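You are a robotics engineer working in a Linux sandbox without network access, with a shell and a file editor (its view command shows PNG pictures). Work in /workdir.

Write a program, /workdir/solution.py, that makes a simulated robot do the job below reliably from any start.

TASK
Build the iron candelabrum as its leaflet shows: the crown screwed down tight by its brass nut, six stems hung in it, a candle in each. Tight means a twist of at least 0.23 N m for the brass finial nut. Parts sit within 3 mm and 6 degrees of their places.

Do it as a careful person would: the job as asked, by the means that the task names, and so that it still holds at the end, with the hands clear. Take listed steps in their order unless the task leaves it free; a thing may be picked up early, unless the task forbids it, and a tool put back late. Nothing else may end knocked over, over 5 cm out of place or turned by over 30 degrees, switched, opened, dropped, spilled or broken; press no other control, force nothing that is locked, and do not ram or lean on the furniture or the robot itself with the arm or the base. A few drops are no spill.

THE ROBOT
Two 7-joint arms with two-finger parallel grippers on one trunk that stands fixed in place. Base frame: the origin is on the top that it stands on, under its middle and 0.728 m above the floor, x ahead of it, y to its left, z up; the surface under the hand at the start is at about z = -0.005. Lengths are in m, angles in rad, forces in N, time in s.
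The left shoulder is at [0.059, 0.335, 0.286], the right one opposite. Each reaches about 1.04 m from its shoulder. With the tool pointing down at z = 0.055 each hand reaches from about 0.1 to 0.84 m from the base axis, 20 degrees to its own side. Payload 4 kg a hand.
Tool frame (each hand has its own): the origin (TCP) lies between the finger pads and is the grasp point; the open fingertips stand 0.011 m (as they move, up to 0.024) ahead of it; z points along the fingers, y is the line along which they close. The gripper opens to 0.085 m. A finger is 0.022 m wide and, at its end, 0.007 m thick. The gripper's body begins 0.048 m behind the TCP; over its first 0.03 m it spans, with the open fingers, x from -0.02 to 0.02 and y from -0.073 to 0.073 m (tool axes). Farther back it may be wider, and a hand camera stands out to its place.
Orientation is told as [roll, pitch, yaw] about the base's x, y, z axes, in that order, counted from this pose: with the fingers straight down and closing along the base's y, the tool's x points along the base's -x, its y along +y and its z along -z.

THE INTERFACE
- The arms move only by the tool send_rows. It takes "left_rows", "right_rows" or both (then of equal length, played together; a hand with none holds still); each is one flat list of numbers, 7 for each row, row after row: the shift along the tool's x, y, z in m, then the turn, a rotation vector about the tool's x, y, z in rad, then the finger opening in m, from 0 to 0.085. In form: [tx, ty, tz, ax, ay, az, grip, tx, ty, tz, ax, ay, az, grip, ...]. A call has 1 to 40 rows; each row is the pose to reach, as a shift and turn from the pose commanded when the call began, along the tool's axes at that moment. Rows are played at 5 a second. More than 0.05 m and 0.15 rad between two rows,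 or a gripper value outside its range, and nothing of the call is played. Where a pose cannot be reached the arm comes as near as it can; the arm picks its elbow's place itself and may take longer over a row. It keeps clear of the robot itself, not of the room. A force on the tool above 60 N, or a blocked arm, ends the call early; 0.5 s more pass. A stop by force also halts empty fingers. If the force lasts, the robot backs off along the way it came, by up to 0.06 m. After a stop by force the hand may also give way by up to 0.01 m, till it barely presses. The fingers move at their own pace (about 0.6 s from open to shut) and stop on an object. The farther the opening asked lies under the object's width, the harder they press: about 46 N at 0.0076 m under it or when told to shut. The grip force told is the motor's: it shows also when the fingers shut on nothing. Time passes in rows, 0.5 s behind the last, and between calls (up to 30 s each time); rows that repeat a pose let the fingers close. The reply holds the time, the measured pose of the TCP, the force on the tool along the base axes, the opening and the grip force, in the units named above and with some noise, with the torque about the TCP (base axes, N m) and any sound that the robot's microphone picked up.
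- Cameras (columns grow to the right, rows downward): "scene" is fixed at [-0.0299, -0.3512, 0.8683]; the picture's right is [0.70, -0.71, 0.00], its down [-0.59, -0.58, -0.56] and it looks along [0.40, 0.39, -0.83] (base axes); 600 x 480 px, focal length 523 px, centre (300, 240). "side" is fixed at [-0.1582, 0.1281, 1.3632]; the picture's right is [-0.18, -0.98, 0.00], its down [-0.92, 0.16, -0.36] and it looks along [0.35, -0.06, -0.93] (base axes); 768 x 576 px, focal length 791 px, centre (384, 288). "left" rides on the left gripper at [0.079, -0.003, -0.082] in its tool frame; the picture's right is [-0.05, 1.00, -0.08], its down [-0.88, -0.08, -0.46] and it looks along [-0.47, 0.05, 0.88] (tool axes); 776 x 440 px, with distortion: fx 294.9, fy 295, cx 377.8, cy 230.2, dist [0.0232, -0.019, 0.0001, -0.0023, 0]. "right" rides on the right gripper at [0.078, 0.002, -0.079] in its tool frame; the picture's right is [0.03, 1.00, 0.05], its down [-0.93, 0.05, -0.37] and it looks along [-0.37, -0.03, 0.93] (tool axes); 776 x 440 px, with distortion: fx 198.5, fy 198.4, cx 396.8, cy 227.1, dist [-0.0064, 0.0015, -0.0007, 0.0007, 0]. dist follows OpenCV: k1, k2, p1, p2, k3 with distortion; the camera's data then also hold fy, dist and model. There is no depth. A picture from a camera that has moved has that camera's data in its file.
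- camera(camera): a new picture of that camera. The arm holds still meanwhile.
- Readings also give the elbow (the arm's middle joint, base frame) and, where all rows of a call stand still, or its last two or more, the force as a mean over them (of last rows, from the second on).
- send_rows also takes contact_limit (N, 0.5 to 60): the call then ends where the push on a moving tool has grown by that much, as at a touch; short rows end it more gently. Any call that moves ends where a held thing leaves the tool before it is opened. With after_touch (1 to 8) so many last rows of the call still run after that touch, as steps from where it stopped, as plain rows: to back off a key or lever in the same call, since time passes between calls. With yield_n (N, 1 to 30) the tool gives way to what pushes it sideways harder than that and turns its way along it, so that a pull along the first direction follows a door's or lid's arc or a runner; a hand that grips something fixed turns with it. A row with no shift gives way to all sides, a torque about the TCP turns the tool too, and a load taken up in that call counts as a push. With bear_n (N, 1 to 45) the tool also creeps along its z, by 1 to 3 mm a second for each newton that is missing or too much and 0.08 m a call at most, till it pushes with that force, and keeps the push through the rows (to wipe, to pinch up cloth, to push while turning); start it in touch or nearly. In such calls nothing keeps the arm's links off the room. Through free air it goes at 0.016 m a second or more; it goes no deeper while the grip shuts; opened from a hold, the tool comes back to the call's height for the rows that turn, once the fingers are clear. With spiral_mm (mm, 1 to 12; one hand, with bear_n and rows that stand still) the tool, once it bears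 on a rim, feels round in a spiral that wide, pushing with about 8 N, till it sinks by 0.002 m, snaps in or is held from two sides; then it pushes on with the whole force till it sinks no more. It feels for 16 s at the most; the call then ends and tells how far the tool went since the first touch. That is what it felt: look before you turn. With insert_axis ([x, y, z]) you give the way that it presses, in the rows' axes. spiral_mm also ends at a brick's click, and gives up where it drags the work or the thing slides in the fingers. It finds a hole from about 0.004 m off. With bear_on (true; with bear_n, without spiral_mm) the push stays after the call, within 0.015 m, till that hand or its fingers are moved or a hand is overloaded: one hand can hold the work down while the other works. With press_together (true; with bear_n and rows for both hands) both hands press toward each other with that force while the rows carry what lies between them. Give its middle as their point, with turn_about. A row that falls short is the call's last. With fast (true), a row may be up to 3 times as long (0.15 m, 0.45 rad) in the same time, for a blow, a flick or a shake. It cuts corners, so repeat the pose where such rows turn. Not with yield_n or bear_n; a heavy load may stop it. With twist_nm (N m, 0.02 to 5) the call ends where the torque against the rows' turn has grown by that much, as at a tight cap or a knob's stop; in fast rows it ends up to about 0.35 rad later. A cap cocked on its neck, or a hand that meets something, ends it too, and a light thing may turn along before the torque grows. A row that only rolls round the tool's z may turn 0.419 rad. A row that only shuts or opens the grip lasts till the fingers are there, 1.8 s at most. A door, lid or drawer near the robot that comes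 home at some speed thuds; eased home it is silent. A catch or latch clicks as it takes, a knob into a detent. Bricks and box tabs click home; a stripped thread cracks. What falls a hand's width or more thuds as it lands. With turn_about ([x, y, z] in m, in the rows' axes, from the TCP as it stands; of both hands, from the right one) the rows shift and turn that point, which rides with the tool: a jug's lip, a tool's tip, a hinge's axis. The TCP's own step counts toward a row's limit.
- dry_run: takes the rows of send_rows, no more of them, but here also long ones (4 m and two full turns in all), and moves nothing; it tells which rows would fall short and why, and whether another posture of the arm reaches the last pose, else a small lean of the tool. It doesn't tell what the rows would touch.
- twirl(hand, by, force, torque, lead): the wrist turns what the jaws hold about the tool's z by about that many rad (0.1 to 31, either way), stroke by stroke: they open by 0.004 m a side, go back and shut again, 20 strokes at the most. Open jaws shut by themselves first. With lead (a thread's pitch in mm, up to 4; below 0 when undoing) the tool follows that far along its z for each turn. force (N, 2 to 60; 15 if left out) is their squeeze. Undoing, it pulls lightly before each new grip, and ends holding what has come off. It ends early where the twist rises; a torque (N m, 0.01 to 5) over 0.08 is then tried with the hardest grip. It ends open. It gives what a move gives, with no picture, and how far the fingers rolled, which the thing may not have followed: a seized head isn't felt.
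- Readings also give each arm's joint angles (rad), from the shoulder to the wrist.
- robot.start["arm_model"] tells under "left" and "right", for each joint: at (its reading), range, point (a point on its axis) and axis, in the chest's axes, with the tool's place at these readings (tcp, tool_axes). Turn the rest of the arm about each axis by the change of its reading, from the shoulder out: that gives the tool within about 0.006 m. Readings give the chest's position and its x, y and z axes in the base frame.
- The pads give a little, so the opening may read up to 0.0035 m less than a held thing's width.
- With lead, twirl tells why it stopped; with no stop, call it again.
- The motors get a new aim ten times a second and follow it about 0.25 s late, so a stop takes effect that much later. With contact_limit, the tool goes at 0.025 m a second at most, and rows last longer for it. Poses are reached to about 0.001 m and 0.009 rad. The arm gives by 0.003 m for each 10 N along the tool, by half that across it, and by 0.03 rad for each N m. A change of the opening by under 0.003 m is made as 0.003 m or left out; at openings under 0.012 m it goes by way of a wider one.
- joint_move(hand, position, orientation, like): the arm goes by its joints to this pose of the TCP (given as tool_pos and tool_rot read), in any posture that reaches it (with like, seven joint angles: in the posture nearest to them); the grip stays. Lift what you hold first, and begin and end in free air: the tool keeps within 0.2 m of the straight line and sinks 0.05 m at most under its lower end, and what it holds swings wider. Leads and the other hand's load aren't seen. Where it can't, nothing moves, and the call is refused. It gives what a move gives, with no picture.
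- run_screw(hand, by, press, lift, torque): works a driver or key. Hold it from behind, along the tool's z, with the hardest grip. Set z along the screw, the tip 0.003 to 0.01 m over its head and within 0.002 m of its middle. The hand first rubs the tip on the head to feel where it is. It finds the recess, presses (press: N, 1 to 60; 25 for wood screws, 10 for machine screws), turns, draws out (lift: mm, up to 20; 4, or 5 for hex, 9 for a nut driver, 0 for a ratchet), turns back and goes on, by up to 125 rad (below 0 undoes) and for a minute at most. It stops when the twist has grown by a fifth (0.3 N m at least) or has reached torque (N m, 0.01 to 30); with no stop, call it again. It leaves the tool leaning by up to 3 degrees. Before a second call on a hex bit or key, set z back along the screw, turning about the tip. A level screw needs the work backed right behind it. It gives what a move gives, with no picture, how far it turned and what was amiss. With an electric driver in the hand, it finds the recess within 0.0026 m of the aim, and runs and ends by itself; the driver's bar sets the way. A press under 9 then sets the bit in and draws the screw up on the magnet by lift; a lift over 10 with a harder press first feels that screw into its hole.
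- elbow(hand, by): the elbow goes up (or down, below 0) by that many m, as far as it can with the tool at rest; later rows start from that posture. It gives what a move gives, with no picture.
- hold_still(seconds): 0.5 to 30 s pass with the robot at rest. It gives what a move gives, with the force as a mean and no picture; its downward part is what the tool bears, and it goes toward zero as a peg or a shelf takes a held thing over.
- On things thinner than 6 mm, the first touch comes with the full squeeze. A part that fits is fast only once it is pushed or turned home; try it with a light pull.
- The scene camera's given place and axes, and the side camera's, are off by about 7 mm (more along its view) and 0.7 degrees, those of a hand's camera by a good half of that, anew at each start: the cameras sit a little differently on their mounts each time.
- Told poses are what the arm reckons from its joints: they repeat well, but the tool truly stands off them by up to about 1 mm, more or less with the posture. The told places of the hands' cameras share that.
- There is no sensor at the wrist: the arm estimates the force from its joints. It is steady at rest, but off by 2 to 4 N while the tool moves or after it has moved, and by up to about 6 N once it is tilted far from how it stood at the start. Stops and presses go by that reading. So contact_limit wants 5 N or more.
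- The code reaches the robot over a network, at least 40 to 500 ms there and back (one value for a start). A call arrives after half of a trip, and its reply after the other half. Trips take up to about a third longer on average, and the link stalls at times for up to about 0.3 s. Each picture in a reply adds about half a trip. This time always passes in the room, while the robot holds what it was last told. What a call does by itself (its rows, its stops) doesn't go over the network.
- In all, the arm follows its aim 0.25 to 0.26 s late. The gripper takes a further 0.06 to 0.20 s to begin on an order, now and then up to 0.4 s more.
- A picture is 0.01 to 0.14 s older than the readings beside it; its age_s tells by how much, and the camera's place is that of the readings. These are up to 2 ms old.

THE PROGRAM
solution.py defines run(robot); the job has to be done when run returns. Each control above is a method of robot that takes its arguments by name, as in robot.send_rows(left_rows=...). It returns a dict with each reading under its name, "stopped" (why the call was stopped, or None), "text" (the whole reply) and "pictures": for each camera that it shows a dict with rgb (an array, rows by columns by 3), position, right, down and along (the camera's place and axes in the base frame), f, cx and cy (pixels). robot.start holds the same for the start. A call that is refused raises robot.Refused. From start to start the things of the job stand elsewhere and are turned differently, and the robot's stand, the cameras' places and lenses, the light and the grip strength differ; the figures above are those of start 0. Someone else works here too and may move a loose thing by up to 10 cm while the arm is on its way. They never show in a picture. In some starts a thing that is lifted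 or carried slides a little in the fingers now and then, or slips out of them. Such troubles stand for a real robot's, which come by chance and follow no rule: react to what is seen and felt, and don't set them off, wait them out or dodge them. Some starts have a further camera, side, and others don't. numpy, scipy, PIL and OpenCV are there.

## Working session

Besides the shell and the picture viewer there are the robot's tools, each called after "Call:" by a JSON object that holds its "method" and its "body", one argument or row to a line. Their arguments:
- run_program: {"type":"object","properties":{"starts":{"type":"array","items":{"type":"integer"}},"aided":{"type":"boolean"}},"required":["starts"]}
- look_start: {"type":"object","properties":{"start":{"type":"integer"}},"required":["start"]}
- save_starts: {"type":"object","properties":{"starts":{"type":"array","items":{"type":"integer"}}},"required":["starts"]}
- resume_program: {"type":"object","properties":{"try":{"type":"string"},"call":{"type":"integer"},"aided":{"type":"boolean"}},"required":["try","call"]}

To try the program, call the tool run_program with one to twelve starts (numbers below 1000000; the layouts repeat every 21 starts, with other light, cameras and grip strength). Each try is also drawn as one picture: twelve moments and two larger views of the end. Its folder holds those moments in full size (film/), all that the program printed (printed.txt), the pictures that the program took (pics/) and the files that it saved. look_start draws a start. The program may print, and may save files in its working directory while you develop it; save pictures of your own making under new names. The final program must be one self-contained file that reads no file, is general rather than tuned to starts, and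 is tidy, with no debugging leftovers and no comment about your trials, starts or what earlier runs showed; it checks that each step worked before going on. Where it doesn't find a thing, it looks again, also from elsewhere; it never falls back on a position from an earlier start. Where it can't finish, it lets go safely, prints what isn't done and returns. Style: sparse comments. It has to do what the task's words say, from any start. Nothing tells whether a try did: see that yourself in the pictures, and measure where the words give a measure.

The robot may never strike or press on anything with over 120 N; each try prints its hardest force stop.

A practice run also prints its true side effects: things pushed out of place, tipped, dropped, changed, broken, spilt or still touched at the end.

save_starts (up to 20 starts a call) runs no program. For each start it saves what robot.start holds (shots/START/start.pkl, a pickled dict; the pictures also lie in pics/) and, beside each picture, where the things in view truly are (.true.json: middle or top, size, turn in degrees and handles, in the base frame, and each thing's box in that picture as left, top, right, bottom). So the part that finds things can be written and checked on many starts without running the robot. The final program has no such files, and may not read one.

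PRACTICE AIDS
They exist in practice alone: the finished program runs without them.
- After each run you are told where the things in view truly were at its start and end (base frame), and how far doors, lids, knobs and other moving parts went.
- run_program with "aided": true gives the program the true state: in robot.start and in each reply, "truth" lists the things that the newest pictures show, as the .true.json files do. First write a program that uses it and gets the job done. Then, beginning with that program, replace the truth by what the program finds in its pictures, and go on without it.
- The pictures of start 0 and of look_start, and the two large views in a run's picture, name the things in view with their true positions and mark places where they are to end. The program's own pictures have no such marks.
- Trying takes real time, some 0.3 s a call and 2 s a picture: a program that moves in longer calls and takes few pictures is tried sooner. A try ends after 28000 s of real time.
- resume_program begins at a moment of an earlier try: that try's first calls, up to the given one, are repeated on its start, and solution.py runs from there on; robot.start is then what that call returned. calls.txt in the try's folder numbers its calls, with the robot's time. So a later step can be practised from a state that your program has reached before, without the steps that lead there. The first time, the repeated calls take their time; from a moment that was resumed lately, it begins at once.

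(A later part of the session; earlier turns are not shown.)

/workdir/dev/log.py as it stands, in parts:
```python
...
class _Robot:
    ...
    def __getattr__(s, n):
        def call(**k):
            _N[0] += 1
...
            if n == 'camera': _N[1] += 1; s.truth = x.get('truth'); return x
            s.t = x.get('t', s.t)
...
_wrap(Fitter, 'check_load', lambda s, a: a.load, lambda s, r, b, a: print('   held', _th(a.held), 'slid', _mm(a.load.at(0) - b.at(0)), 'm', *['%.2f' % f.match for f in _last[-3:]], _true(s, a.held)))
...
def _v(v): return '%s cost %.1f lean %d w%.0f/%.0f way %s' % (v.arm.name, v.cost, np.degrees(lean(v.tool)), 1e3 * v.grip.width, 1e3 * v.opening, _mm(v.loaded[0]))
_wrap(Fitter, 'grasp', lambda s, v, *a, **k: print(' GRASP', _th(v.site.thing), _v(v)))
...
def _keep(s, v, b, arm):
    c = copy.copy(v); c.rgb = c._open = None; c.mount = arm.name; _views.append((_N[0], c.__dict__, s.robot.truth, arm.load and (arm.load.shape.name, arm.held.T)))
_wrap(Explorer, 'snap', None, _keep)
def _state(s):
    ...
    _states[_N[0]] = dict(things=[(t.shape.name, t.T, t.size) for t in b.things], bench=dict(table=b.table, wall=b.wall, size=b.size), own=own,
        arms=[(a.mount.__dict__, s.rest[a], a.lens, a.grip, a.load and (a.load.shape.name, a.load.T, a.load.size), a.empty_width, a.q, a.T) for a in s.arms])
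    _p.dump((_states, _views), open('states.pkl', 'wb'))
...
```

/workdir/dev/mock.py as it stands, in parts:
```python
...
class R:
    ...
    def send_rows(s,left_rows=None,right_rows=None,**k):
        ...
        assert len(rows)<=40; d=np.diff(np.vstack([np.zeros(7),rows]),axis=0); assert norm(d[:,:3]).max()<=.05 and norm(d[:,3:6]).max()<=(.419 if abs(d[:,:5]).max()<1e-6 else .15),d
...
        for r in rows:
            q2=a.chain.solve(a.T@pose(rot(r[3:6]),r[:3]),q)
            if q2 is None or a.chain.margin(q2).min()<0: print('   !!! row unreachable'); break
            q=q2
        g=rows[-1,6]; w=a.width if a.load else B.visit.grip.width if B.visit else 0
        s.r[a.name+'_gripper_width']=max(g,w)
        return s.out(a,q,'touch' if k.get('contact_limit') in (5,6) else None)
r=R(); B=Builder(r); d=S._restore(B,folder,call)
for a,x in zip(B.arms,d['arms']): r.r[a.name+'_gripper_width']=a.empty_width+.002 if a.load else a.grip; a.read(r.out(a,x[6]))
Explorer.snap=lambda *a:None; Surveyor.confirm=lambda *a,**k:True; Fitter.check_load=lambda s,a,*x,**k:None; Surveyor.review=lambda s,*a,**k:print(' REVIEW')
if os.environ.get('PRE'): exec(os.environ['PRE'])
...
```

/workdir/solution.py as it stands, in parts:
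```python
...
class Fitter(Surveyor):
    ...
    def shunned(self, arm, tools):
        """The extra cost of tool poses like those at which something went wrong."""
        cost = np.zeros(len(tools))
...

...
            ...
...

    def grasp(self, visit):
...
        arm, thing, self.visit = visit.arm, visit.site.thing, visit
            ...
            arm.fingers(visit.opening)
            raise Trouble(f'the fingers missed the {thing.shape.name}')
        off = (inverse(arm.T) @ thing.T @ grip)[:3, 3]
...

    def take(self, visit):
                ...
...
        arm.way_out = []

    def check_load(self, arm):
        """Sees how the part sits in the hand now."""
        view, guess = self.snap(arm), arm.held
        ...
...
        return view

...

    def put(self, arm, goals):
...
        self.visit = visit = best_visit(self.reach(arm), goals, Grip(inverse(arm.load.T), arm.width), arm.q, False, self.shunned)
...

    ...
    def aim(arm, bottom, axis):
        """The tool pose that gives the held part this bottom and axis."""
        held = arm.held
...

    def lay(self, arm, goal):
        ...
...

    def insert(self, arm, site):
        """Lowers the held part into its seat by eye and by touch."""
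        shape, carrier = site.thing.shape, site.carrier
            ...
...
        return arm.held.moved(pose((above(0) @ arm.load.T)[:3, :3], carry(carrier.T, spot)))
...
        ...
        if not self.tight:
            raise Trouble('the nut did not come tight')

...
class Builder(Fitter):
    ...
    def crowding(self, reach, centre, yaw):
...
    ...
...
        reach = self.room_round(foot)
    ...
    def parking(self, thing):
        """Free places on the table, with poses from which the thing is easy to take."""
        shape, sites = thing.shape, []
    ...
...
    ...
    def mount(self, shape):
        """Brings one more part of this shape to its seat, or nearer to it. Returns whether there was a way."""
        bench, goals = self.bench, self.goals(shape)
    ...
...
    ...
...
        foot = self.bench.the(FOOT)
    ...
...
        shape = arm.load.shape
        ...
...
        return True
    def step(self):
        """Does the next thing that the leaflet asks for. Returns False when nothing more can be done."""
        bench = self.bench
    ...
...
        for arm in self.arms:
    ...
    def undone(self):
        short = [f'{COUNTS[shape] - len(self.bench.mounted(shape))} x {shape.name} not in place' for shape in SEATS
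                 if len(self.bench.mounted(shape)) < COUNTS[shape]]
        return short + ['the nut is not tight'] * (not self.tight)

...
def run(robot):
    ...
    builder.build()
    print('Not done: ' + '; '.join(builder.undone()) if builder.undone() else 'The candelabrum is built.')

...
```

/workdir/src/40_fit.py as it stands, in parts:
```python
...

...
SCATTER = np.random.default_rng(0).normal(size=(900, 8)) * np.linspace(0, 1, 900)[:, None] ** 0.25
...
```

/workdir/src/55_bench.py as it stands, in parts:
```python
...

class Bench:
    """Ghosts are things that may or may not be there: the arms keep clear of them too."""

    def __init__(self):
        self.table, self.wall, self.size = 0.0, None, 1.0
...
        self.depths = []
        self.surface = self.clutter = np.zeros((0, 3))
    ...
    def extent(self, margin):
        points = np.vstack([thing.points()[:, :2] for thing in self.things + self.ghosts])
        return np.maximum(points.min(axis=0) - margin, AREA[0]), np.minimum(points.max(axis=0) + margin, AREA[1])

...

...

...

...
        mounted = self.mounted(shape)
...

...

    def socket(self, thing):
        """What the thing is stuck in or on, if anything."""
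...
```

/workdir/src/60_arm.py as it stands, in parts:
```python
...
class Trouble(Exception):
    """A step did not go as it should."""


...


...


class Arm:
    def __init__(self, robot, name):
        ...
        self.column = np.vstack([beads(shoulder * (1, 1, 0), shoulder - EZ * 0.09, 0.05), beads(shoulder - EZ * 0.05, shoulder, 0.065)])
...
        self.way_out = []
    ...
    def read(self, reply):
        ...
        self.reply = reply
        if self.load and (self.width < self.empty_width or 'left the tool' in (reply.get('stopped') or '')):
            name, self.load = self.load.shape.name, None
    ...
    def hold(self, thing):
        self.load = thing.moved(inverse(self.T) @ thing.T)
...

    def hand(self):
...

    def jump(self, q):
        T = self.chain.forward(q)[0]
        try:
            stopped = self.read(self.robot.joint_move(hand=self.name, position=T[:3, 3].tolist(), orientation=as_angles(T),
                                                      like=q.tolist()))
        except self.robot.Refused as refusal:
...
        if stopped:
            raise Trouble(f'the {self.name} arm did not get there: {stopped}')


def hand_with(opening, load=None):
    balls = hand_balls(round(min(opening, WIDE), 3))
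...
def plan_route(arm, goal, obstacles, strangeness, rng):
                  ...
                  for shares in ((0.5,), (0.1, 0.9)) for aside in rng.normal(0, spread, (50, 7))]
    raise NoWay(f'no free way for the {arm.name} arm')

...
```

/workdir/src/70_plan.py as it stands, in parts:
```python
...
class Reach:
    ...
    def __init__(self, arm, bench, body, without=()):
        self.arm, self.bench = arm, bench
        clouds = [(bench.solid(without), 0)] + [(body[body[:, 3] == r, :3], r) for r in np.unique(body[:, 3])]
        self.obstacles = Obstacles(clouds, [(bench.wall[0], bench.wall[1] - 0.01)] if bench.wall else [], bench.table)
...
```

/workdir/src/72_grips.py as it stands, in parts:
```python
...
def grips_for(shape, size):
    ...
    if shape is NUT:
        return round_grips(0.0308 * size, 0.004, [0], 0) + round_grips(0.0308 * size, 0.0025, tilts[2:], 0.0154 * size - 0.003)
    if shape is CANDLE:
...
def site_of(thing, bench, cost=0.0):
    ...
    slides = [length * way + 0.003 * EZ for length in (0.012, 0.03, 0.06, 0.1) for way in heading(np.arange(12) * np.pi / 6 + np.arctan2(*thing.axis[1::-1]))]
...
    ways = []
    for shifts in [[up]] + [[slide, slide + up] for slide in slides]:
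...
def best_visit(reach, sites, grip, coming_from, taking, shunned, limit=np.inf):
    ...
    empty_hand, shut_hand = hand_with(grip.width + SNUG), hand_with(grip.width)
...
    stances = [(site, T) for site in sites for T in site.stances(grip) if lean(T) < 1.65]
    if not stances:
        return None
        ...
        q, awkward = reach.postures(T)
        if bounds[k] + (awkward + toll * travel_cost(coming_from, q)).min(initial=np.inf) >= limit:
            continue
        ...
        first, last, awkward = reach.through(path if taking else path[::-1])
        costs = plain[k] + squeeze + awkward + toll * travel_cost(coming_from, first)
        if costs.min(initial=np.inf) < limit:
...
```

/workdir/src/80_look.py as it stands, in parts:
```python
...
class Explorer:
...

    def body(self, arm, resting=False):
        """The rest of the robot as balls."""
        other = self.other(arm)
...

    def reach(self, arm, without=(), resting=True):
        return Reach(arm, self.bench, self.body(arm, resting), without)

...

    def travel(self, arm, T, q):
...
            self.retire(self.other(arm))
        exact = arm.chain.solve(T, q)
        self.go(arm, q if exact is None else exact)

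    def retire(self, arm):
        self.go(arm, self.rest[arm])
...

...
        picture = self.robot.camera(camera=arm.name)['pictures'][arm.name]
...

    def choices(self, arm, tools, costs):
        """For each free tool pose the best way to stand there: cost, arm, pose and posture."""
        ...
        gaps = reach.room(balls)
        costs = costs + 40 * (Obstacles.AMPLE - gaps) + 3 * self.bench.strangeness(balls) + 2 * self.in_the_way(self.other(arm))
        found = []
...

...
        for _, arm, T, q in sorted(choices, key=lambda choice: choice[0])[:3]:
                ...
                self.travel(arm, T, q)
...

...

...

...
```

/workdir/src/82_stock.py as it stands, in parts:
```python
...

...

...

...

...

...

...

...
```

```bash
cd /workdir && python - <<'E'
exec(open('dev/ed.py').read())
# ---- bench
sub('55_bench.py',"        self.things = []\n","        self.things, self.ghosts = [], []\n")
sub('55_bench.py',"class Bench:\n","class Bench:\n    \"\"\"Ghosts are things that may or may not be there: the arms keep clear of them too.\"\"\"\n\n")
sub('55_bench.py',"    def socket(self, thing):",'''    def add(self, thing):
        self.things.append(thing)
        if len(self.all(thing.shape)) == COUNTS[thing.shape]:
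            self.ghosts = [ghost for ghost in self.ghosts if ghost.shape is not thing.shape]

    def lose(self, thing):
        """Gives up a thing that is not where it was, with all that it carried."""
        for other in [other for other in self.things if self.socket(other) is thing]:
            self.lose(other)
        self.things.remove(thing)
        self.ghosts.append(thing)

    def loose(self, shape):
        mounted = self.mounted(shape)
        return [thing for thing in self.all(shape) if thing not in mounted]

    def solid(self, without=()):
        return np.vstack([thing.points() for thing in self.things + self.ghosts if thing not in without] + [self.clutter])

    def socket(self, thing):''')
sub('70_plan.py',"""        points = [t.points() for t in bench.things if t not in without]
        clouds = [(np.vstack(points + [bench.clutter]), 0)] +""","        clouds = [(bench.solid(without), 0)] +")
sub('72_grips.py',"""    others = [other for other in bench.things if not (other.shape is thing.shape and other.is_at(thing, 0.06 if thing.shape is FOOT else 0.006))]
    obstacles = Obstacles([(np.vstack([other.points() for other in others] + [bench.clutter]), 0)], [], -1)
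""","    obstacles = Obstacles([(bench.solid([thing]), 0)], [], -1)\n")
sub('72_grips.py',"0.0154 * size - 0.003, firm=False)","0.0154 * size - 0.003)")
sub('72_grips.py',"    stances = [(site, T) for site in sites for T in site.stances(grip) if lean(T) < 1.65]\n","    toll = 1 if taking else 2\n    stances = [(site, T) for site in sites for T in site.stances(grip) if lean(T) < 1.65]\n")
sub('72_grips.py',"(awkward + travel_cost(coming_from, q))","(awkward + toll * travel_cost(coming_from, q))")
sub('72_grips.py',"awkward + travel_cost(coming_from, first)","awkward + toll * travel_cost(coming_from, first)")
# ---- arm
sub('60_arm.py','''    """A step did not go as it should."""
''','''    """A step did not go as it should."""


class NoWay(Trouble):
    """A move could not be planned; nothing has changed."""


class Askew(Trouble):
    """The part in the hand may not sit as believed."""
''')
sub('60_arm.py',"(self.width < 0.4 * self.load_width or","(self.width < self.empty_width or")
sub('60_arm.py',"self.load, self.load_width = None, 0","self.load, self.empty_width = None, 0")
sub('60_arm.py',"        self.load, self.load_width = thing.moved(inverse(self.T) @ thing.T), self.width\n","        self.load = thing.moved(inverse(self.T) @ thing.T)\n        self.empty_width = self.grip + min(0.4 * (self.width - self.grip), 0.002)\n")
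cut('60_arm.py',"    def jump(self, q):","def hand_with",'''    def jump(self, q):
        T = self.chain.forward(q)[0]
        try:
            stopped = self.read(self.robot.joint_move(hand=self.name, position=T[:3, 3].tolist(), orientation=as_angles(T),
                                                      like=q.tolist()))
        except self.robot.Refused as refusal:
            if abs(q - self.q).max() < 0.3:
                raise NoWay(f'the {self.name} arm cannot get there: {refusal}')
            self.jump((self.q + q) / 2)
            return self.jump(q)
        if stopped:
            raise Trouble(f'the {self.name} arm did not get there: {stopped}')


''')
sub('60_arm.py',"raise Trouble(f'no free way","raise NoWay(f'no free way")
# ---- explorer
cut('80_look.py',"    def body(self, arm, resting=False):","    def retire",'''    def body(self, arm, resting=False):
        """The rest of the robot as balls."""
        other = self.other(arm)
        T, places, _ = other.chain.forward(self.rest[other] if resting and self.in_the_way(other) else other.q)
        hand = [beads((0, 0, -0.03), (0, 0, -0.31), 0.065), beads((0.06, 0, -0.1), (0.05, 0, -0.16), 0.05)]
        if other.load:
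            hand.append(np.pad(voxels(other.load.points(), 0.03), ((0, 0), (0, 1)), constant_values=0.025))
        return np.vstack([MAST_BALLS, arm.column, other.column, arm_balls(places), placed(T, np.vstack(hand))])

    def reach(self, arm, without=(), resting=True):
        return Reach(arm, self.bench, self.body(arm, resting), without)

    def in_the_way(self, arm):
        """Whether this arm goes to rest before the other travels."""
        return arm in self.rest and not arm.load and abs(arm.q - self.rest[arm]).max() > 0.3

    def travel(self, arm, T, q):
        """Takes the tool to T in a posture like q."""
        if self.in_the_way(self.other(arm)):
            self.retire(self.other(arm))
        exact = arm.chain.solve(T, q)
        self.go(arm, q if exact is None else exact)

''')
sub('80_look.py',"2 * (not self.is_resting(self.other(arm)))","2 * self.in_the_way(self.other(arm))")
cut('80_look.py',"    def snap(self, arm):","    def choices",'''    def snap(self, arm, close=True):
        """A picture; in a close one, no part of the robot but the fingers comes before the work."""
        picture = self.robot.camera(camera=arm.name)['pictures'][arm.name]
        return View(picture, arm.mount, arm.T, arm.width, () if close else np.vstack([self.body(arm), arm.links()]))

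''')
sub('80_look.py',"    def snap_from(self, choices):","    def snap_from(self, choices, close=False):")
sub('80_look.py',"""                return [self.snap(arm)]
            except Trouble as trouble:""","""                return [self.snap(arm, close)]
            except NoWay as trouble:""")
sub('80_look.py',"slant, distance, arms=None):\n        \"\"\"A picture","slant, distance, close=False):\n        \"\"\"A picture")
sub('80_look.py',"for arm in arms or self.arms:","for arm in [arm for arm in self.arms if not arm.load]:")
sub('80_look.py',"        return self.snap_from(choices)\n","        return self.snap_from(choices, close)\n")
sub('80_look.py',"count=5, arms=None):","count=5):")
sub('80_look.py',"slant, distance, arms)]","slant, distance)]")
# ---- stock
cut('82_stock.py',"    def confirm(","    def other_looks",'''    def confirm(self, thing, views, lift=0.0007):
        """Whether the views show a known thing; if so its pose is corrected."""
        bench, shape = self.bench, thing.shape
        flat = shape in OUTLINES or (shape is NUT and thing.axis[2] > 0.98)
        shift = 0.0012 if shape in HOLES and bench.socket(thing) else 0.003
        free = slack(shift, lift, 0 if flat else 0.025, 0.03 if shape in OUTLINES else 0.07)
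        found = fit(thing, views, free, bench.things + [arm.held for arm in self.arms if arm.load])
        if found.match > FAINT:
            bench.correct(thing, found if shape is not FOOT else found.moved(pose(thing.T[:3, :3], found.at(0))))
        return found.match > FAINT

    def candidates(self, shape, views):
        bench = self.bench
        area = bench.extent(0.3) if self.surveyed else AREA
        yield from in_places(bench.empty_places(shape), views, bench.things)
        if shape is CANDLE:
            yield from leaning([hole for hole in bench.empty_places(shape) if bench.socket(hole).shape is STRIP], views, bench.things)
        if shape is FOOT and self.surveyed and CROWN in self.missing():
            crown = find_big(CROWN, views, *area, bench.table + COLLAR_TOP * bench.size, [bench.size])
            yield crown and Thing(FOOT, pose(p=crown.at(-COLLAR_TOP)), bench.size, crown.match)
        if shape in OUTLINES:
            yield find_big(shape, views, *area, bench.table, [bench.size] if bench.things else np.arange(0.88, 1.13, 0.03))
        elif bench.things:
            yield from Search(shape, views, bench, self.rng).finds(*bench.extent(0.3))

    def find(self, shapes, views):
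        """Adds the missing things that the views show. Returns places that deserve a closer look."""
        hints = []
        for shape in shapes:
            doubtful = []
            for thing in self.candidates(shape, views) if shape in self.missing() else ():
                if thing and thing.match > (SURE if shape in (FOOT, CROWN) else FAIR):
                    self.bench.add(thing)
                    self.bench.size = thing.size
                elif thing:
                    doubtful.append(thing)
                if shape not in self.missing():
                    break
            else:
                hints += [thing.at(0.03) for thing in sorted(doubtful, key=lambda thing: -thing.match)[:1] if thing.match > FAINT]
        return hints

    def take_stock(self, views):
        """Gives up the things that the views show to be gone. Returns whether there were any."""
        bench, count = self.bench, len(self.bench.things)
        for thing in [thing for shape in COUNTS for thing in bench.all(shape)]:
            near = [view for view in views if norm(thing.at(0.05) - view.eye) < 0.42 and in_sight(thing, view, bench.things) > 0.5]
            if thing in bench.things and len(near) > 1 and not self.confirm(thing, best_views(thing, near, bench.things), 0.0015):
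                bench.lose(thing)
        return len(bench.things) < count

''')
sub('82_stock.py',"""            self.take_stock(more)
            views = views + more
""","            views = more if self.take_stock(more) and self.surveyed else views + more\n")
sub('82_stock.py',"class Surveyor(Explorer):\n","class Surveyor(Explorer):\n    surveyed = False\n\n")
sub('82_stock.py',"        bench.sift()\n","        bench.sift()\n        self.surveyed = True\n")
sub('40_fit.py',"SURE, FAIR = 0.5, 0.4","SURE, FAIR, FAINT = 0.5, 0.4, 0.28")
sub('55_bench.py',"for thing in self.things])\n        return np.maximum(points","for thing in self.things + self.ghosts])\n        return np.maximum(points")
E
cat > src/85_skills.py <<'E'
# ---------------------------------------------------------------- handling the parts

class Fitter(Surveyor):
    def __init__(self, robot):
        super().__init__(robot)
        self.visit, self.failed = None, []
        self.tight = False

    def shunned(self, arm, tools):
        """The extra cost of tool poses like those at which something went wrong."""
        cost = np.zeros(len(tools))
        for visit in self.failed:
            alike = (norm(tools[:, :3, 3] - visit.tool[:3, 3]) < 0.03) & (np.sum(tools[:, :3, :3] * visit.tool[:3, :3], (1, 2)) > 2.7)
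            cost += 4 * alike * (visit.arm is arm)
        return cost

    def expect(self, thing, views):
        if not self.confirm(thing, views):
            self.bench.lose(thing)
            raise Trouble(f'the {thing.shape.name} is not where it should be')

    def grasp(self, visit):
        """Closes the fingers on a thing and returns it as it sits between them."""
        arm, thing, self.visit = visit.arm, visit.site.thing, visit
        grip = inverse(thing.T) @ visit.tool
        arm.fingers(visit.opening)
        self.travel(arm, shifted(visit.tool, visit.empty), visit.first)
        arm.way_out, views = [arm.T], []
        for share in (0.45, 0):
            views.append(self.snap(arm))
            self.expect(thing, views)
            arm.glide(shifted(thing.T @ grip, visit.empty * share), 0.005, contact_limit=8)
        arm.fingers(visit.grip.width - 0.0045 if thing.shape is CANDLE else 0, 2)
        if not max(visit.grip.width - 0.0035, 0.0007) < arm.width < visit.grip.width + 0.0035:
            arm.fingers(visit.opening)
            raise Trouble(f'the fingers missed the {thing.shape.name}')
        off = (inverse(arm.T) @ thing.T @ grip)[:3, 3]
        return thing.moved(arm.T @ shifted(inverse(grip), off * (1, 0, 1)))

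    def take(self, visit):
        arm, thing = visit.arm, self.grasp(visit)
        arm.hold(thing)
        self.bench.things.remove(visit.site.thing)
        start = arm.T
        for shift in visit.loaded:
            if arm.line(shifted(start, shift), 0.005, contact_limit=15):
                arm.line(start, 0.005, contact_limit=25)
                self.let_go(arm, thing, visit)
                raise Trouble(f'the {thing.shape.name} is caught')
        arm.way_out = []

    def check_load(self, arm):
        """Sees how the part sits in the hand now."""
        view, guess = self.snap(arm), arm.held
        fits = [fit_held(guess, view, self.bench.things, *give) for give in ((0.001, 0.0007), (0.002, 0.006), (0.007, 0.009))]
        best = int(np.argmax([found.match - 0.05 * k for k, found in enumerate(fits)]))
        if fits[best].match > FAINT:
            arm.hold(fits[best])
        if best == 2 or 0 < fits[best].match < FAINT:
            raise Askew(f'the {guess.shape.name} has moved in the fingers')
        return view

    def inspect(self, arm):
        """Has the other hand look from both sides at the part that this one holds."""
        across, middle = arm.T[:3, 1] * np.sign(arm.T[:3, 1] @ (self.other(arm).chain.shoulder - arm.T[:3, 3])), arm.held.points().mean(axis=0)
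        views = [view for turn in (-0.5, 0.5) for view in self.look(middle, np.arctan2(across[1], across[0]) + turn, 1.2, 0.24, close=True)]
        views.append(self.snap(arm))
        fits = [fit(arm.held, views, np.array([give, 0.0007, give, 0.02, 25 * give, 0.02, 0]), self.bench.things, arm.T[:3, :3], arm.T[:3, 3], 3)
                for give in (0.003, 0.007, 0.014)]
        arm.hold(max(fits, key=lambda found: found.match))

    def put(self, arm, goals):
        """Puts the held part down at the best of the goals. Returns whether there was a way."""
        self.visit = visit = best_visit(self.reach(arm), goals, Grip(inverse(arm.load.T), arm.width), arm.q, False, self.shunned)
        if visit:
            self.travel(arm, shifted(visit.tool, visit.loaded[-1]), visit.first)
            arm.way_out = [arm.T]
            self.let_go(arm, self.insert(arm, visit.site) if visit.site.carrier else self.lay(arm, visit.site.thing), visit)
        return bool(visit)

    def let_go(self, arm, thing, visit):
        if thing not in self.bench.things:
            self.bench.add(thing)
        arm.load, arm.way_out = None, [shifted(arm.T, visit.empty)]
        arm.fingers(visit.opening, 2)
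        arm.glide(arm.way_out[0], 0.012)
        arm.way_out = []
        self.expect(thing, [self.snap(arm)])

    @staticmethod
    def aim(arm, bottom, axis):
        """The tool pose that gives the held part this bottom and axis."""
        held = arm.held
        return shifted(turned(arm.T, swing(held.axis, axis), held.at(0)), bottom - held.at(0))

    def lay(self, arm, goal):
        self.check_load(arm)
        T = self.aim(arm, goal.at(0), goal.axis)
        arm.glide(shifted(T, EZ * 0.025), 0.015)
        if not arm.line(shifted(T, -EZ * 0.008), 0.003, contact_limit=5) or arm.T[2, 3] > T[2, 3] + 0.008:
            raise Trouble(f'the {goal.shape.name} did not come to lie on the table')
        return arm.held.moved(shifted(T @ arm.load.T, (arm.T[:3, 3] - T[:3, 3]) * (1, 1, 0)))

    def insert(self, arm, site):
        """Lowers the held part into its seat by eye and by touch."""
        shape, carrier = site.thing.shape, site.carrier
        spot, entry = carry(inverse(carrier.T), site.thing.at(0)), ENTRY[shape] * carrier.size

        def above(height):
            return self.aim(arm, carry(carrier.T, spot + EZ * entry) + EZ * (height - entry), EZ)

        def off():
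            return arm.held.at(0) - carry(carrier.T, spot)

        def press(force, rows, **options):
            arm.line(arm.T, rest=rows, bear_n=force, insert_axis=(-arm.T[2, :3]).tolist(), **options)

        for gap, within in ((0.011, 0.003), (0.006, 0.0008)):
            self.expect(carrier, [self.check_load(arm)])
            arm.glide(above(entry + gap), 0.005, within, contact_limit=7)
        touched = arm.line(above(-0.006), 0.004 if shape is STEM else 0.002, contact_limit=6)
        if touched and off()[2] > 0.5 * entry:
            press(6, 2, spiral_mm=3.5)
        for force in (6, 12, 20):
            if norm(off()[:2]) < 0.006 and (-0.004 if force == 6 and shape is CANDLE else 0.002) < off()[2] < 0.7 * entry:
                press(force, int(8 + off()[2] / 0.003))
        if norm(off()[:2]) > 0.006 or abs(off()[2]) > min(0.6 * entry, 0.005):
            arm.way_out.insert(0, shifted(arm.T, EZ * (arm.way_out[0][2, 3] - arm.T[2, 3])))
            raise Askew(f'the {shape.name} did not find its seat')
        return arm.held.moved(pose((above(0) @ arm.load.T)[:3, :3], carry(carrier.T, spot)))

    def tighten(self, visit):
        """Screws the nut down from where it stands on the stud."""
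        arm, nut, crown = visit.arm, visit.site.thing, visit.site.carrier
        self.grasp(visit)
        lowest = arm.T[2, 3] - (nut.at(0) - crown.at(HUB_TOP))[2]
        stopped = None
        while not stopped and arm.T[2, 3] > lowest - 0.004:
            stopped = arm.read(self.robot.twirl(hand=arm.name, by=14, force=20, lead=1000 * PITCH, torque=0.36))
        self.tight = 'twist' in (stopped or '') and arm.T[2, 3] < lowest + 0.003
        nut.T = pose(p=crown.at(HUB_TOP) + EZ * (arm.T[2, 3] - lowest) * (not self.tight))
        self.let_go(arm, nut, visit)
        if not self.tight:
            raise Trouble('the nut did not come tight')


E
cat > src/90_job.py <<'E'
# ---------------------------------------------------------------- the job

CROWN_YAWS = np.arange(6) * np.pi / 18


class Builder(Fitter):
    def __init__(self, robot):
        super().__init__(robot)
        self.trunk = np.vstack([MAST_BALLS] + [arm.column for arm in self.arms])
        self.foot_place = self.crown_place = np.zeros(3)
        self.seat_tries = self.detours = 0

    def crown_and_stems(self, centre, yaw):
        size = self.bench.size
        crown = Thing(CROWN, pose(rot(EZ * yaw), centre + EZ * COLLAR_TOP * size), size)
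        return [crown] + [Thing(STEM, crown.T @ pose(p=spot * size), size) for spot in SEATS[STEM][1]]

    def crowding(self, reach, centre, yaw):
        """How little room the candelabrum, and a hand over each of its eyes, would have there."""
        parts = self.crown_and_stems(centre, yaw)
        hands = np.array([beads(stem.at(STEM_SEAT + 0.1), stem.at(STEM_SEAT + 0.3), 0.05) for stem in parts[1:]])
        gap = reach.room(np.vstack([part.balls() for part in parts]))
        covered = sum(max(0.155 * thing.size - norm((thing.at(0) - centre)[:2]), 0) for shape in HOLES for thing in self.bench.all(shape) if thing.axis[2] > 0.9)
        return 1500 * max(0.008 - gap, 0) + 60 * np.maximum(0.01 - reach.room(hands), 0).sum() + 150 * covered

    def room_round(self, foot):
        return Reach(self.arms[0], self.bench, self.trunk, [foot, self.bench.the(CROWN)])

    def better_place(self, foot):
        """A small shift of the foot, if the candelabrum would not fit where it stands."""
        reach = self.room_round(foot)

        def cost(shift):
            return min(self.crowding(reach, foot.at(0) + shift, yaw) for yaw in CROWN_YAWS) + 40 * norm(shift)

        staying = cost(np.zeros(3))
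        shifts = [length * way for length in (0.025, 0.042) for way in heading(np.arange(12) * np.pi / 6)] if staying > 3 else []
        shifts = [shift for shift in shifts if reach.room(foot.moved(shifted(foot.T, shift + EZ * 0.004)).balls()) > 0.008]
        shift = min(shifts, key=cost, default=np.zeros(3))
        return shift if cost(shift) < staying - 2 else None

    def shift_foot(self, shift):
        foot = self.bench.the(FOOT)
        visit = self.plan(foot, [Site(foot.moved(shifted(foot.T, shift)), [(0, [EZ * 0.006])])])[1]
        if visit:
            self.grasp(visit)
            arm, start = visit.arm, visit.arm.T
            for by in (EZ * 0.012, EZ * 0.012 + shift):
                if arm.line(shifted(start, by), 0.005):
                    break
            shift = (arm.T[:3, 3] - start[:3, 3]) * (1, 1, 0)
            arm.line(shifted(start, shift), 0.003)
            foot.T = shifted(foot.T, shift)
            self.foot_place = foot.at(0)
            self.let_go(arm, foot, visit)
        self.foot_place = foot.at(0)
        return True

    def goals(self, shape):
        bench = self.bench
        seats = [seat for seat, _ in bench.free_seats(shape)]
        if shape is CROWN and seats:
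            foot = bench.the(FOOT)
            reach = self.room_round(foot)
            return [site_of(seats[0].moved(pose(rot(EZ * yaw), seats[0].at(0))), bench, self.crowding(reach, foot.at(0), yaw)) for yaw in CROWN_YAWS]
        sites = [site_of(seat, bench) for seat in seats]
        if shape is STEM and any(stem.axis[2] < 0.9 for stem in bench.loose(STEM)):
            # Eyes that a tilted hand can reach are kept for the stems that lie.
            reach = Reach(self.arms[0], bench, self.trunk, bench.assembly())
            for site in sites:
                cup = site.thing.at(CUP_TOP)
                out = unit((cup - site.carrier.at(0)) * (1, 1, 0)) + 0.3 * EZ
                spans = [norm(cup + 0.3 * out - arm.chain.shoulder) for arm in self.arms]
                site.cost = 2 * (reach.room(beads(cup + 0.1 * out, cup + 0.3 * out, 0.045)) > 0) * (1 + 0.5 * (min(spans) > 0.28))
        return sites

    def free_spots(self, thing):
        bench, foot = self.bench, self.foot_place
        spots = Grid((*(foot[:2] - 0.5), bench.table), (*(foot[:2] + 0.5), bench.table), 0.025).points.reshape(-1, 3)
        taken = np.vstack([bench.solid([thing]), foot + 1.1 * EYES]
                          + [base * (1, 1, 0) + 0.6 * EYES for base in (EZ, *(arm.chain.shoulder for arm in self.arms))])
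        room = spatial.cKDTree(taken[:, :2]).query(spots[:, :2])[0]
        top = spatial.cKDTree(bench.surface[abs(bench.surface[:, 2] - bench.table) < 0.007])
        solid = np.mean(top.query(spots[:, None] + np.vstack([0.3 * EYES, 0.8 * EYES]))[0] < 0.015, axis=1)
        solid[norm(spots - self.crown_place) < 0.1] = 1
        worth = np.minimum(room, 0.14) + 0.15 * solid - 0.12 * norm(spots - foot) - 0.12 * norm(spots - 0.33 * EX)
        worth -= room < (0.13 if thing.shape is CROWN else 0.06)
        chosen = []
        for _ in range(4):
            chosen.append(spots[worth.argmax()])
            worth[norm(spots - chosen[-1]) < 0.07] -= 0.5
        return chosen

    def parking(self, thing):
        """Free places on the table, with poses from which the thing is easy to take."""
        shape, sites = thing.shape, []
        rise = 0.2495 * (shape is STEM)
        lying = np.sqrt(1 - rise ** 2) * heading(np.arange(8) * np.pi / 4) + rise * EZ
        axes = [*lying] * (shape is not CROWN) + [EZ] * (shape is not STEM)
        reaches = [self.reach(arm, [thing]) for arm in self.arms]
        for (rank, spot), axis in itertools.product(enumerate(self.free_spots(thing)), axes):
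            goal = thing.moved(along_axis(axis, spot - axis * shape.points[:, 2].mean()))
            site = Site(goal.moved(shifted(goal.T, EZ * (self.bench.table - goal.points()[:, 2].min()))), [(0, [EZ * 0.06])])
            standing = axis[2] == 1
            grips = [grip for grip in grips_for(shape, thing.size) if abs(lean(grip.tool) - (0 if standing else np.pi / 4)) < 0.1]
            site.cost = min(self.effort(reaches, site, grips), 20) + 0.3 * rank + (not standing) * (8 if shape is CANDLE else 1)
            sites.append(site)
        return sorted(sites, key=lambda site: site.cost)[:16]

    def effort(self, reaches, site, grips):
        """The least cost of taking a thing from a site."""
        least = np.inf
        for grip, reach in itertools.product(grips, reaches):
            visit = best_visit(reach, [site], grip, self.rest[reach.arm], True, self.shunned, least - grip.cost)
            least = visit.cost + grip.cost if visit else least
        return least

    def plan(self, thing, goals, firm=True):
        grips = [grip for grip in grips_for(thing.shape, thing.size) if grip.firm or not firm]
        return best_transfer([self.reach(arm, [thing]) for arm in self.arms], site_of(thing, self.bench), goals, grips, self.shunned)

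    def move(self, visit, goals):
        if visit:
            to_seat = bool(goals[0].carrier)
            self.seat_tries, self.detours = 3 * to_seat, 0 if to_seat else self.detours + 1
            self.take(visit)
            self.put(visit.arm, goals)
        return bool(visit)

    def park(self, thing):
        goals = self.parking(thing)
        return self.move(self.plan(thing, goals, firm=False)[1], goals)

    def mount(self, shape):
        """Brings one more part of this shape to its seat, or nearer to it. Returns whether there was a way."""
        bench, goals = self.bench, self.goals(shape)
        loose = sorted(bench.loose(shape), key=lambda thing: (thing.axis[2] < 0.9, bool(bench.socket(thing)), norm(thing.at(0) - self.foot_place)))
        options, floor = [], min(goal.cost for goal in goals)
        for thing in loose:
            cost, visit = self.plan(thing, goals)
            options.append((cost - floor, visit, goals))
            if cost - floor < 7:
                break
        for thing in loose if min(option[0] for option in options) > 10 and self.detours < 5 else ():
            parking = self.parking(thing)
            cost, visit = self.plan(thing, parking, firm=False)
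            options.append((cost + 3 + 5 * self.detours, visit, parking))
        return self.move(*min(options, key=lambda option: option[0])[1:])

    def shut_in(self):
        """The loose parts that would be much harder to take once the crown and the stems are up."""
        bench, found = self.bench, []
        crown = min(self.goals(CROWN), key=lambda site: site.cost).thing
        parts = self.crown_and_stems(crown.at(-COLLAR_TOP), np.arctan2(crown.T[1, 0], crown.T[0, 0]))
        for thing in bench.things:
            if thing.shape in PROBES and norm(thing.points()[:, :2] - crown.at(0)[:2]).min() < 0.18:
                later = copy.copy(bench)
                later.ghosts = parts[:1] if thing.shape is NUT or (thing.shape is STEM and thing.axis[2] > 0.9) else parts
                now, then = (self.effort([Reach(arm, state, self.body(arm, True), [thing]) for arm in self.arms], site_of(thing, state),
                                         grips_for(thing.shape, thing.size)) for state in (bench, later))
                if then > now + 4:
                    found.append(thing)
        return found

    def chores(self):
        """What has to be done before the crown goes on."""
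        foot = self.bench.the(FOOT)
        if norm(foot.at(0) - self.foot_place) > 0.015:
            shift = self.better_place(foot)
            if shift is not None:
                return [functools.partial(self.shift_foot, shift)]
            self.foot_place = foot.at(0)
        return [functools.partial(self.park, thing) for thing in self.shut_in() if self.detours < 4]

    def screw_down(self):
        nut = self.bench.the(NUT)
        # The wrist needs room to roll: neither close to its shoulder nor far from it.
        for arm in sorted(self.arms, key=lambda arm: abs(norm((nut.at(0) - arm.chain.shoulder)[:2]) - 0.44)):
            visit = best_visit(self.reach(arm, [nut]), [site_of(nut, self.bench)], grips_for(NUT, nut.size)[0], arm.q, True, self.shunned)
            if visit:
                self.tighten(visit)
                return True
        return False

    def unload(self, arm):
        """Seats the part that is still in the hand or, failing that, puts it on the table."""
        shape = arm.load.shape
        self.seat_tries -= 1
        ready = self.seat_tries >= 0 and self.bench.the(FOOT) and not (shape is CROWN and self.chores())
        if not (ready and self.put(arm, self.goals(shape)) or self.put(arm, self.parking(arm.held))):
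            raise NoWay(f'no place for the {shape.name}')
        return True

    def step(self):
        """Does the next thing that the leaflet asks for. Returns False when nothing more can be done."""
        bench = self.bench
        for arm in self.arms:
            if arm.load:
                return self.unload(arm)
        if bench.free_seats(CROWN) and any(chore() for chore in self.chores()):
            return True
        for shape in SEATS:
            if bench.free_seats(shape) and bench.loose(shape) and self.mount(shape):
                return True
            if shape is NUT and not self.tight:
                return bool(bench.mounted(NUT)) and self.screw_down()
        return False

    def recover(self, trouble):
        """Backs off, and looks at whatever the trouble has put in doubt."""
        for arm in self.arms:
            while arm.way_out:
                arm.line(arm.way_out.pop(0), 0.01)
        if self.visit and self.visit not in self.failed:
            self.failed.append(self.visit)
        if isinstance(trouble, Askew):
            self.inspect(self.visit.arm)
        elif not isinstance(trouble, NoWay):
            self.review(self.visit.arm.T[:3, 3] if self.visit else self.foot_place)

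    def undone(self):
        short = [f'{COUNTS[shape] - len(self.bench.mounted(shape))} x {shape.name} not in place' for shape in SEATS
                 if len(self.bench.mounted(shape)) < COUNTS[shape]]
        return short + ['the nut is not tight'] * (not self.tight)

    def build(self):
        self.survey()
        for crown in self.bench.all(CROWN):
            self.crown_place = crown.at(0)
        self.work()

    def work(self):
        pending, troubles, checked = None, 0, False
        while troubles < 12:
            try:
                if pending:
                    self.recover(pending)
                    pending = None
                if self.step():
                    self.visit, checked = None, False
                elif checked:
                    return
                else:
                    self.review(self.foot_place)
                    checked = True
            except Trouble as trouble:
                print(trouble)
                pending, troubles = trouble, troubles + 1


def run(robot):
    builder = Builder(robot)
    builder.build()
    print('Not done: ' + '; '.join(builder.undone()) if builder.undone() else 'The candelabrum is built.')
E
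python - <<'E'
p='/workdir/dev/log.py'; s=open(p).read()
s=s.replace("a.load_width","a.empty_width")
s=s.replace("_views.append((_N[0], c.__dict__))","_views.append((_N[0], c.__dict__, s.robot.truth, arm.load and (arm.load.shape.name, arm.held.T)))")
s=s.replace("""            x = getattr(s.r, n)(**k)
""","""            try: x = getattr(s.r, n)(**k)
            except s.Refused as e:
                _N[0] -= 1; print('  REFUSED', n, e, {a: np.round(b, 3).tolist() if a != 'hand' else b for a, b in k.items() if 'rows' not in a}); raise
""")
s=s.replace("def _v(v):","_wrap(Fitter, 'inspect', lambda s, a: a.load, lambda s, r, b, a: print(' INSPECTED', _th(a.held), 'slid', _mm(a.load.at(0) - b.at(0)), 'm', *['%.2f' % f.match for f in _last[-3:]], _true(s, a.held)))\n_wrap(Builder, 'recover', lambda s, t: isinstance(t, Askew) and print('  askew', _th(s.visit.arm.held), 'm', *['%.2f' % f.match for f in _last[-4:]], _true(s, s.visit.arm.held)))\ndef _v(v):")
open(p,'w').write(s)
p='/workdir/dev/mock.py'; s=open(p).read()
s=s.replace("w=a.load_width if a.load","w=a.width if a.load").replace("a.load_width if a.load else a.grip","a.empty_width+.002 if a.load else a.grip").replace("Explorer.snap=lambda s,a:None","Explorer.snap=lambda *a:None")
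s=s.replace("        for r in rows:\n","        if k.get('contact_limit') in (5,6): rows[:,:3]*=1-(.006 if k['contact_limit']==6 else .008)/norm(rows[-1,:3])\n        for r in rows:\n").replace("==5 else None","in (5,6) else None").replace("k.get('contact_limit')in","k.get('contact_limit') in")
open(p,'w').write(s)
E
dev/mk.sh && export OMP_NUM_THREADS=1 OPENBLAS_NUM_THREADS=1 && (python dev/mock.py 014_start2 > /tmp/m2.txt 2>&1 & python dev/mock.py 014_start14 > /tmp/m14.txt 2>&1; wait; for f in /tmp/m2.txt /tmp/m14.txt; do grep -v 'inserted\|STEP' $f | cut -c1-90| (head -8; echo ...; tail -22| grep -v 'candle'); tail -12 $f | grep -v 'inserted\|STEP'; done)
```

```text
 GRASP foot [291.8 -223.9 -6.0] t0.0 left cost 1.3 lean 0 w33/51 way [0.0 0.0 6.0]
 GRASP crown [244.8 88.0 -6.0] t0.0 left cost 1.7 lean 0 w3/21 way [0.0 0.0 110.0]
 INSERT crown [312.8 -187.5 107.4] t0.0 left cost 1.0 lean 0 w3/21 way [0.0 0.0 27.9]
 GRASP nut [212.1 -46.0 8.5] t90.5 right cost 2.5 lean 15 w29/45 way [0.0 0.0 110.0]
 LAY nut [227.8 52.5 8.5] t90.0 right cost 6.3 lean 9 w29/47 way [0.0 0.0 60.0]
 GRASP nut [227.8 52.4 8.5] t90.0 right cost 1.5 lean 29 w29/47 way [0.0 0.0 110.0]
 INSERT nut [312.8 -187.5 127.1] t0.0 right cost 4.7 lean 60 w29/47 way [-0.0 0.0 8.2]
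 GRASP nut [312.8 -187.5 127.1] t0.0 left cost 2.3 lean 0 w29/47 way [0.0 -0.0 8.2]
...
 GRASP candle [271.7 -510.2 0.0] t0.3 right cost 1.4 lean 14 w18/36 way [-0.1 0.0 24.1]
 INSERT candle [312.8 -82.8 133.3] t0.0 right cost 1.4 lean 14 w18/36 way [0.0 0.0 24.1]
 GRASP candle [274.6 -555.4 -0.1] t0.9 right cost 1.1 lean 0 w18/36 way [-0.0 -0.4 24.1]
 INSERT candle [222.2 -135.2 133.3] t0.0 right cost 1.6 lean 0 w18/36 way [0.0 0.0 24.1]
 REVIEW
UNDONE [] t892 cpu34
 GRASP crown [330.2 368.3 -7.3] t0.0 right cost 1.5 lean 0 w3/21 way [0.0 0.0 110.0]
 INSERT crown [333.8 27.9 105.1] t0.0 right cost 2.0 lean 0 w3/21 way [0.0 0.0 27.7]
 GRASP nut [109.8 182.7 6.1] t87.9 right cost 1.5 lean 27 w29/47 way [0.0 0.0 110.0]
 INSERT nut [333.8 27.9 124.6] t0.0 right cost 3.9 lean 59 w29/46 way [0.0 0.0 8.2]
 GRASP nut [333.8 27.9 124.6] t0.0 right cost 1.4 lean 0 w29/47 way [0.0 0.0 8.2]
 GRASP stem [337.2 -111.9 6.8] t0.4 right cost 1.0 lean 0 w24/42 way [0.4 -0.3 76.5]
 INSERT stem [281.9 -62.0 47.0] t0.0 right cost 1.0 lean 0 w24/42 way [0.0 0.0 76.5]
 GRASP stem [402.9 -116.8 6.8] t0.2 right cost 1.0 lean 0 w24/42 way [-0.1 0.2 76.5]
...
 GRASP candle [206.3 -246.8 -2.0] t0.6 left cost 0.7 lean 0 w18/36 way [-0.2 0.2 23.9]
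 INSERT candle [385.6 117.7 130.8] t0.0 left cost 0.9 lean 0 w18/36 way [0.0 -0.0 23.9]
 GRASP candle [203.1 -291.6 -2.4] t0.4 left cost 1.0 lean 0 w18/36 way [-0.1 0.1 23.9]
 INSERT candle [281.9 117.7 130.8] t0.0 left cost 1.2 lean 0 w18/36 way [0.0 0.0 23.9]
 REVIEW
UNDONE [] t768 cpu27
```

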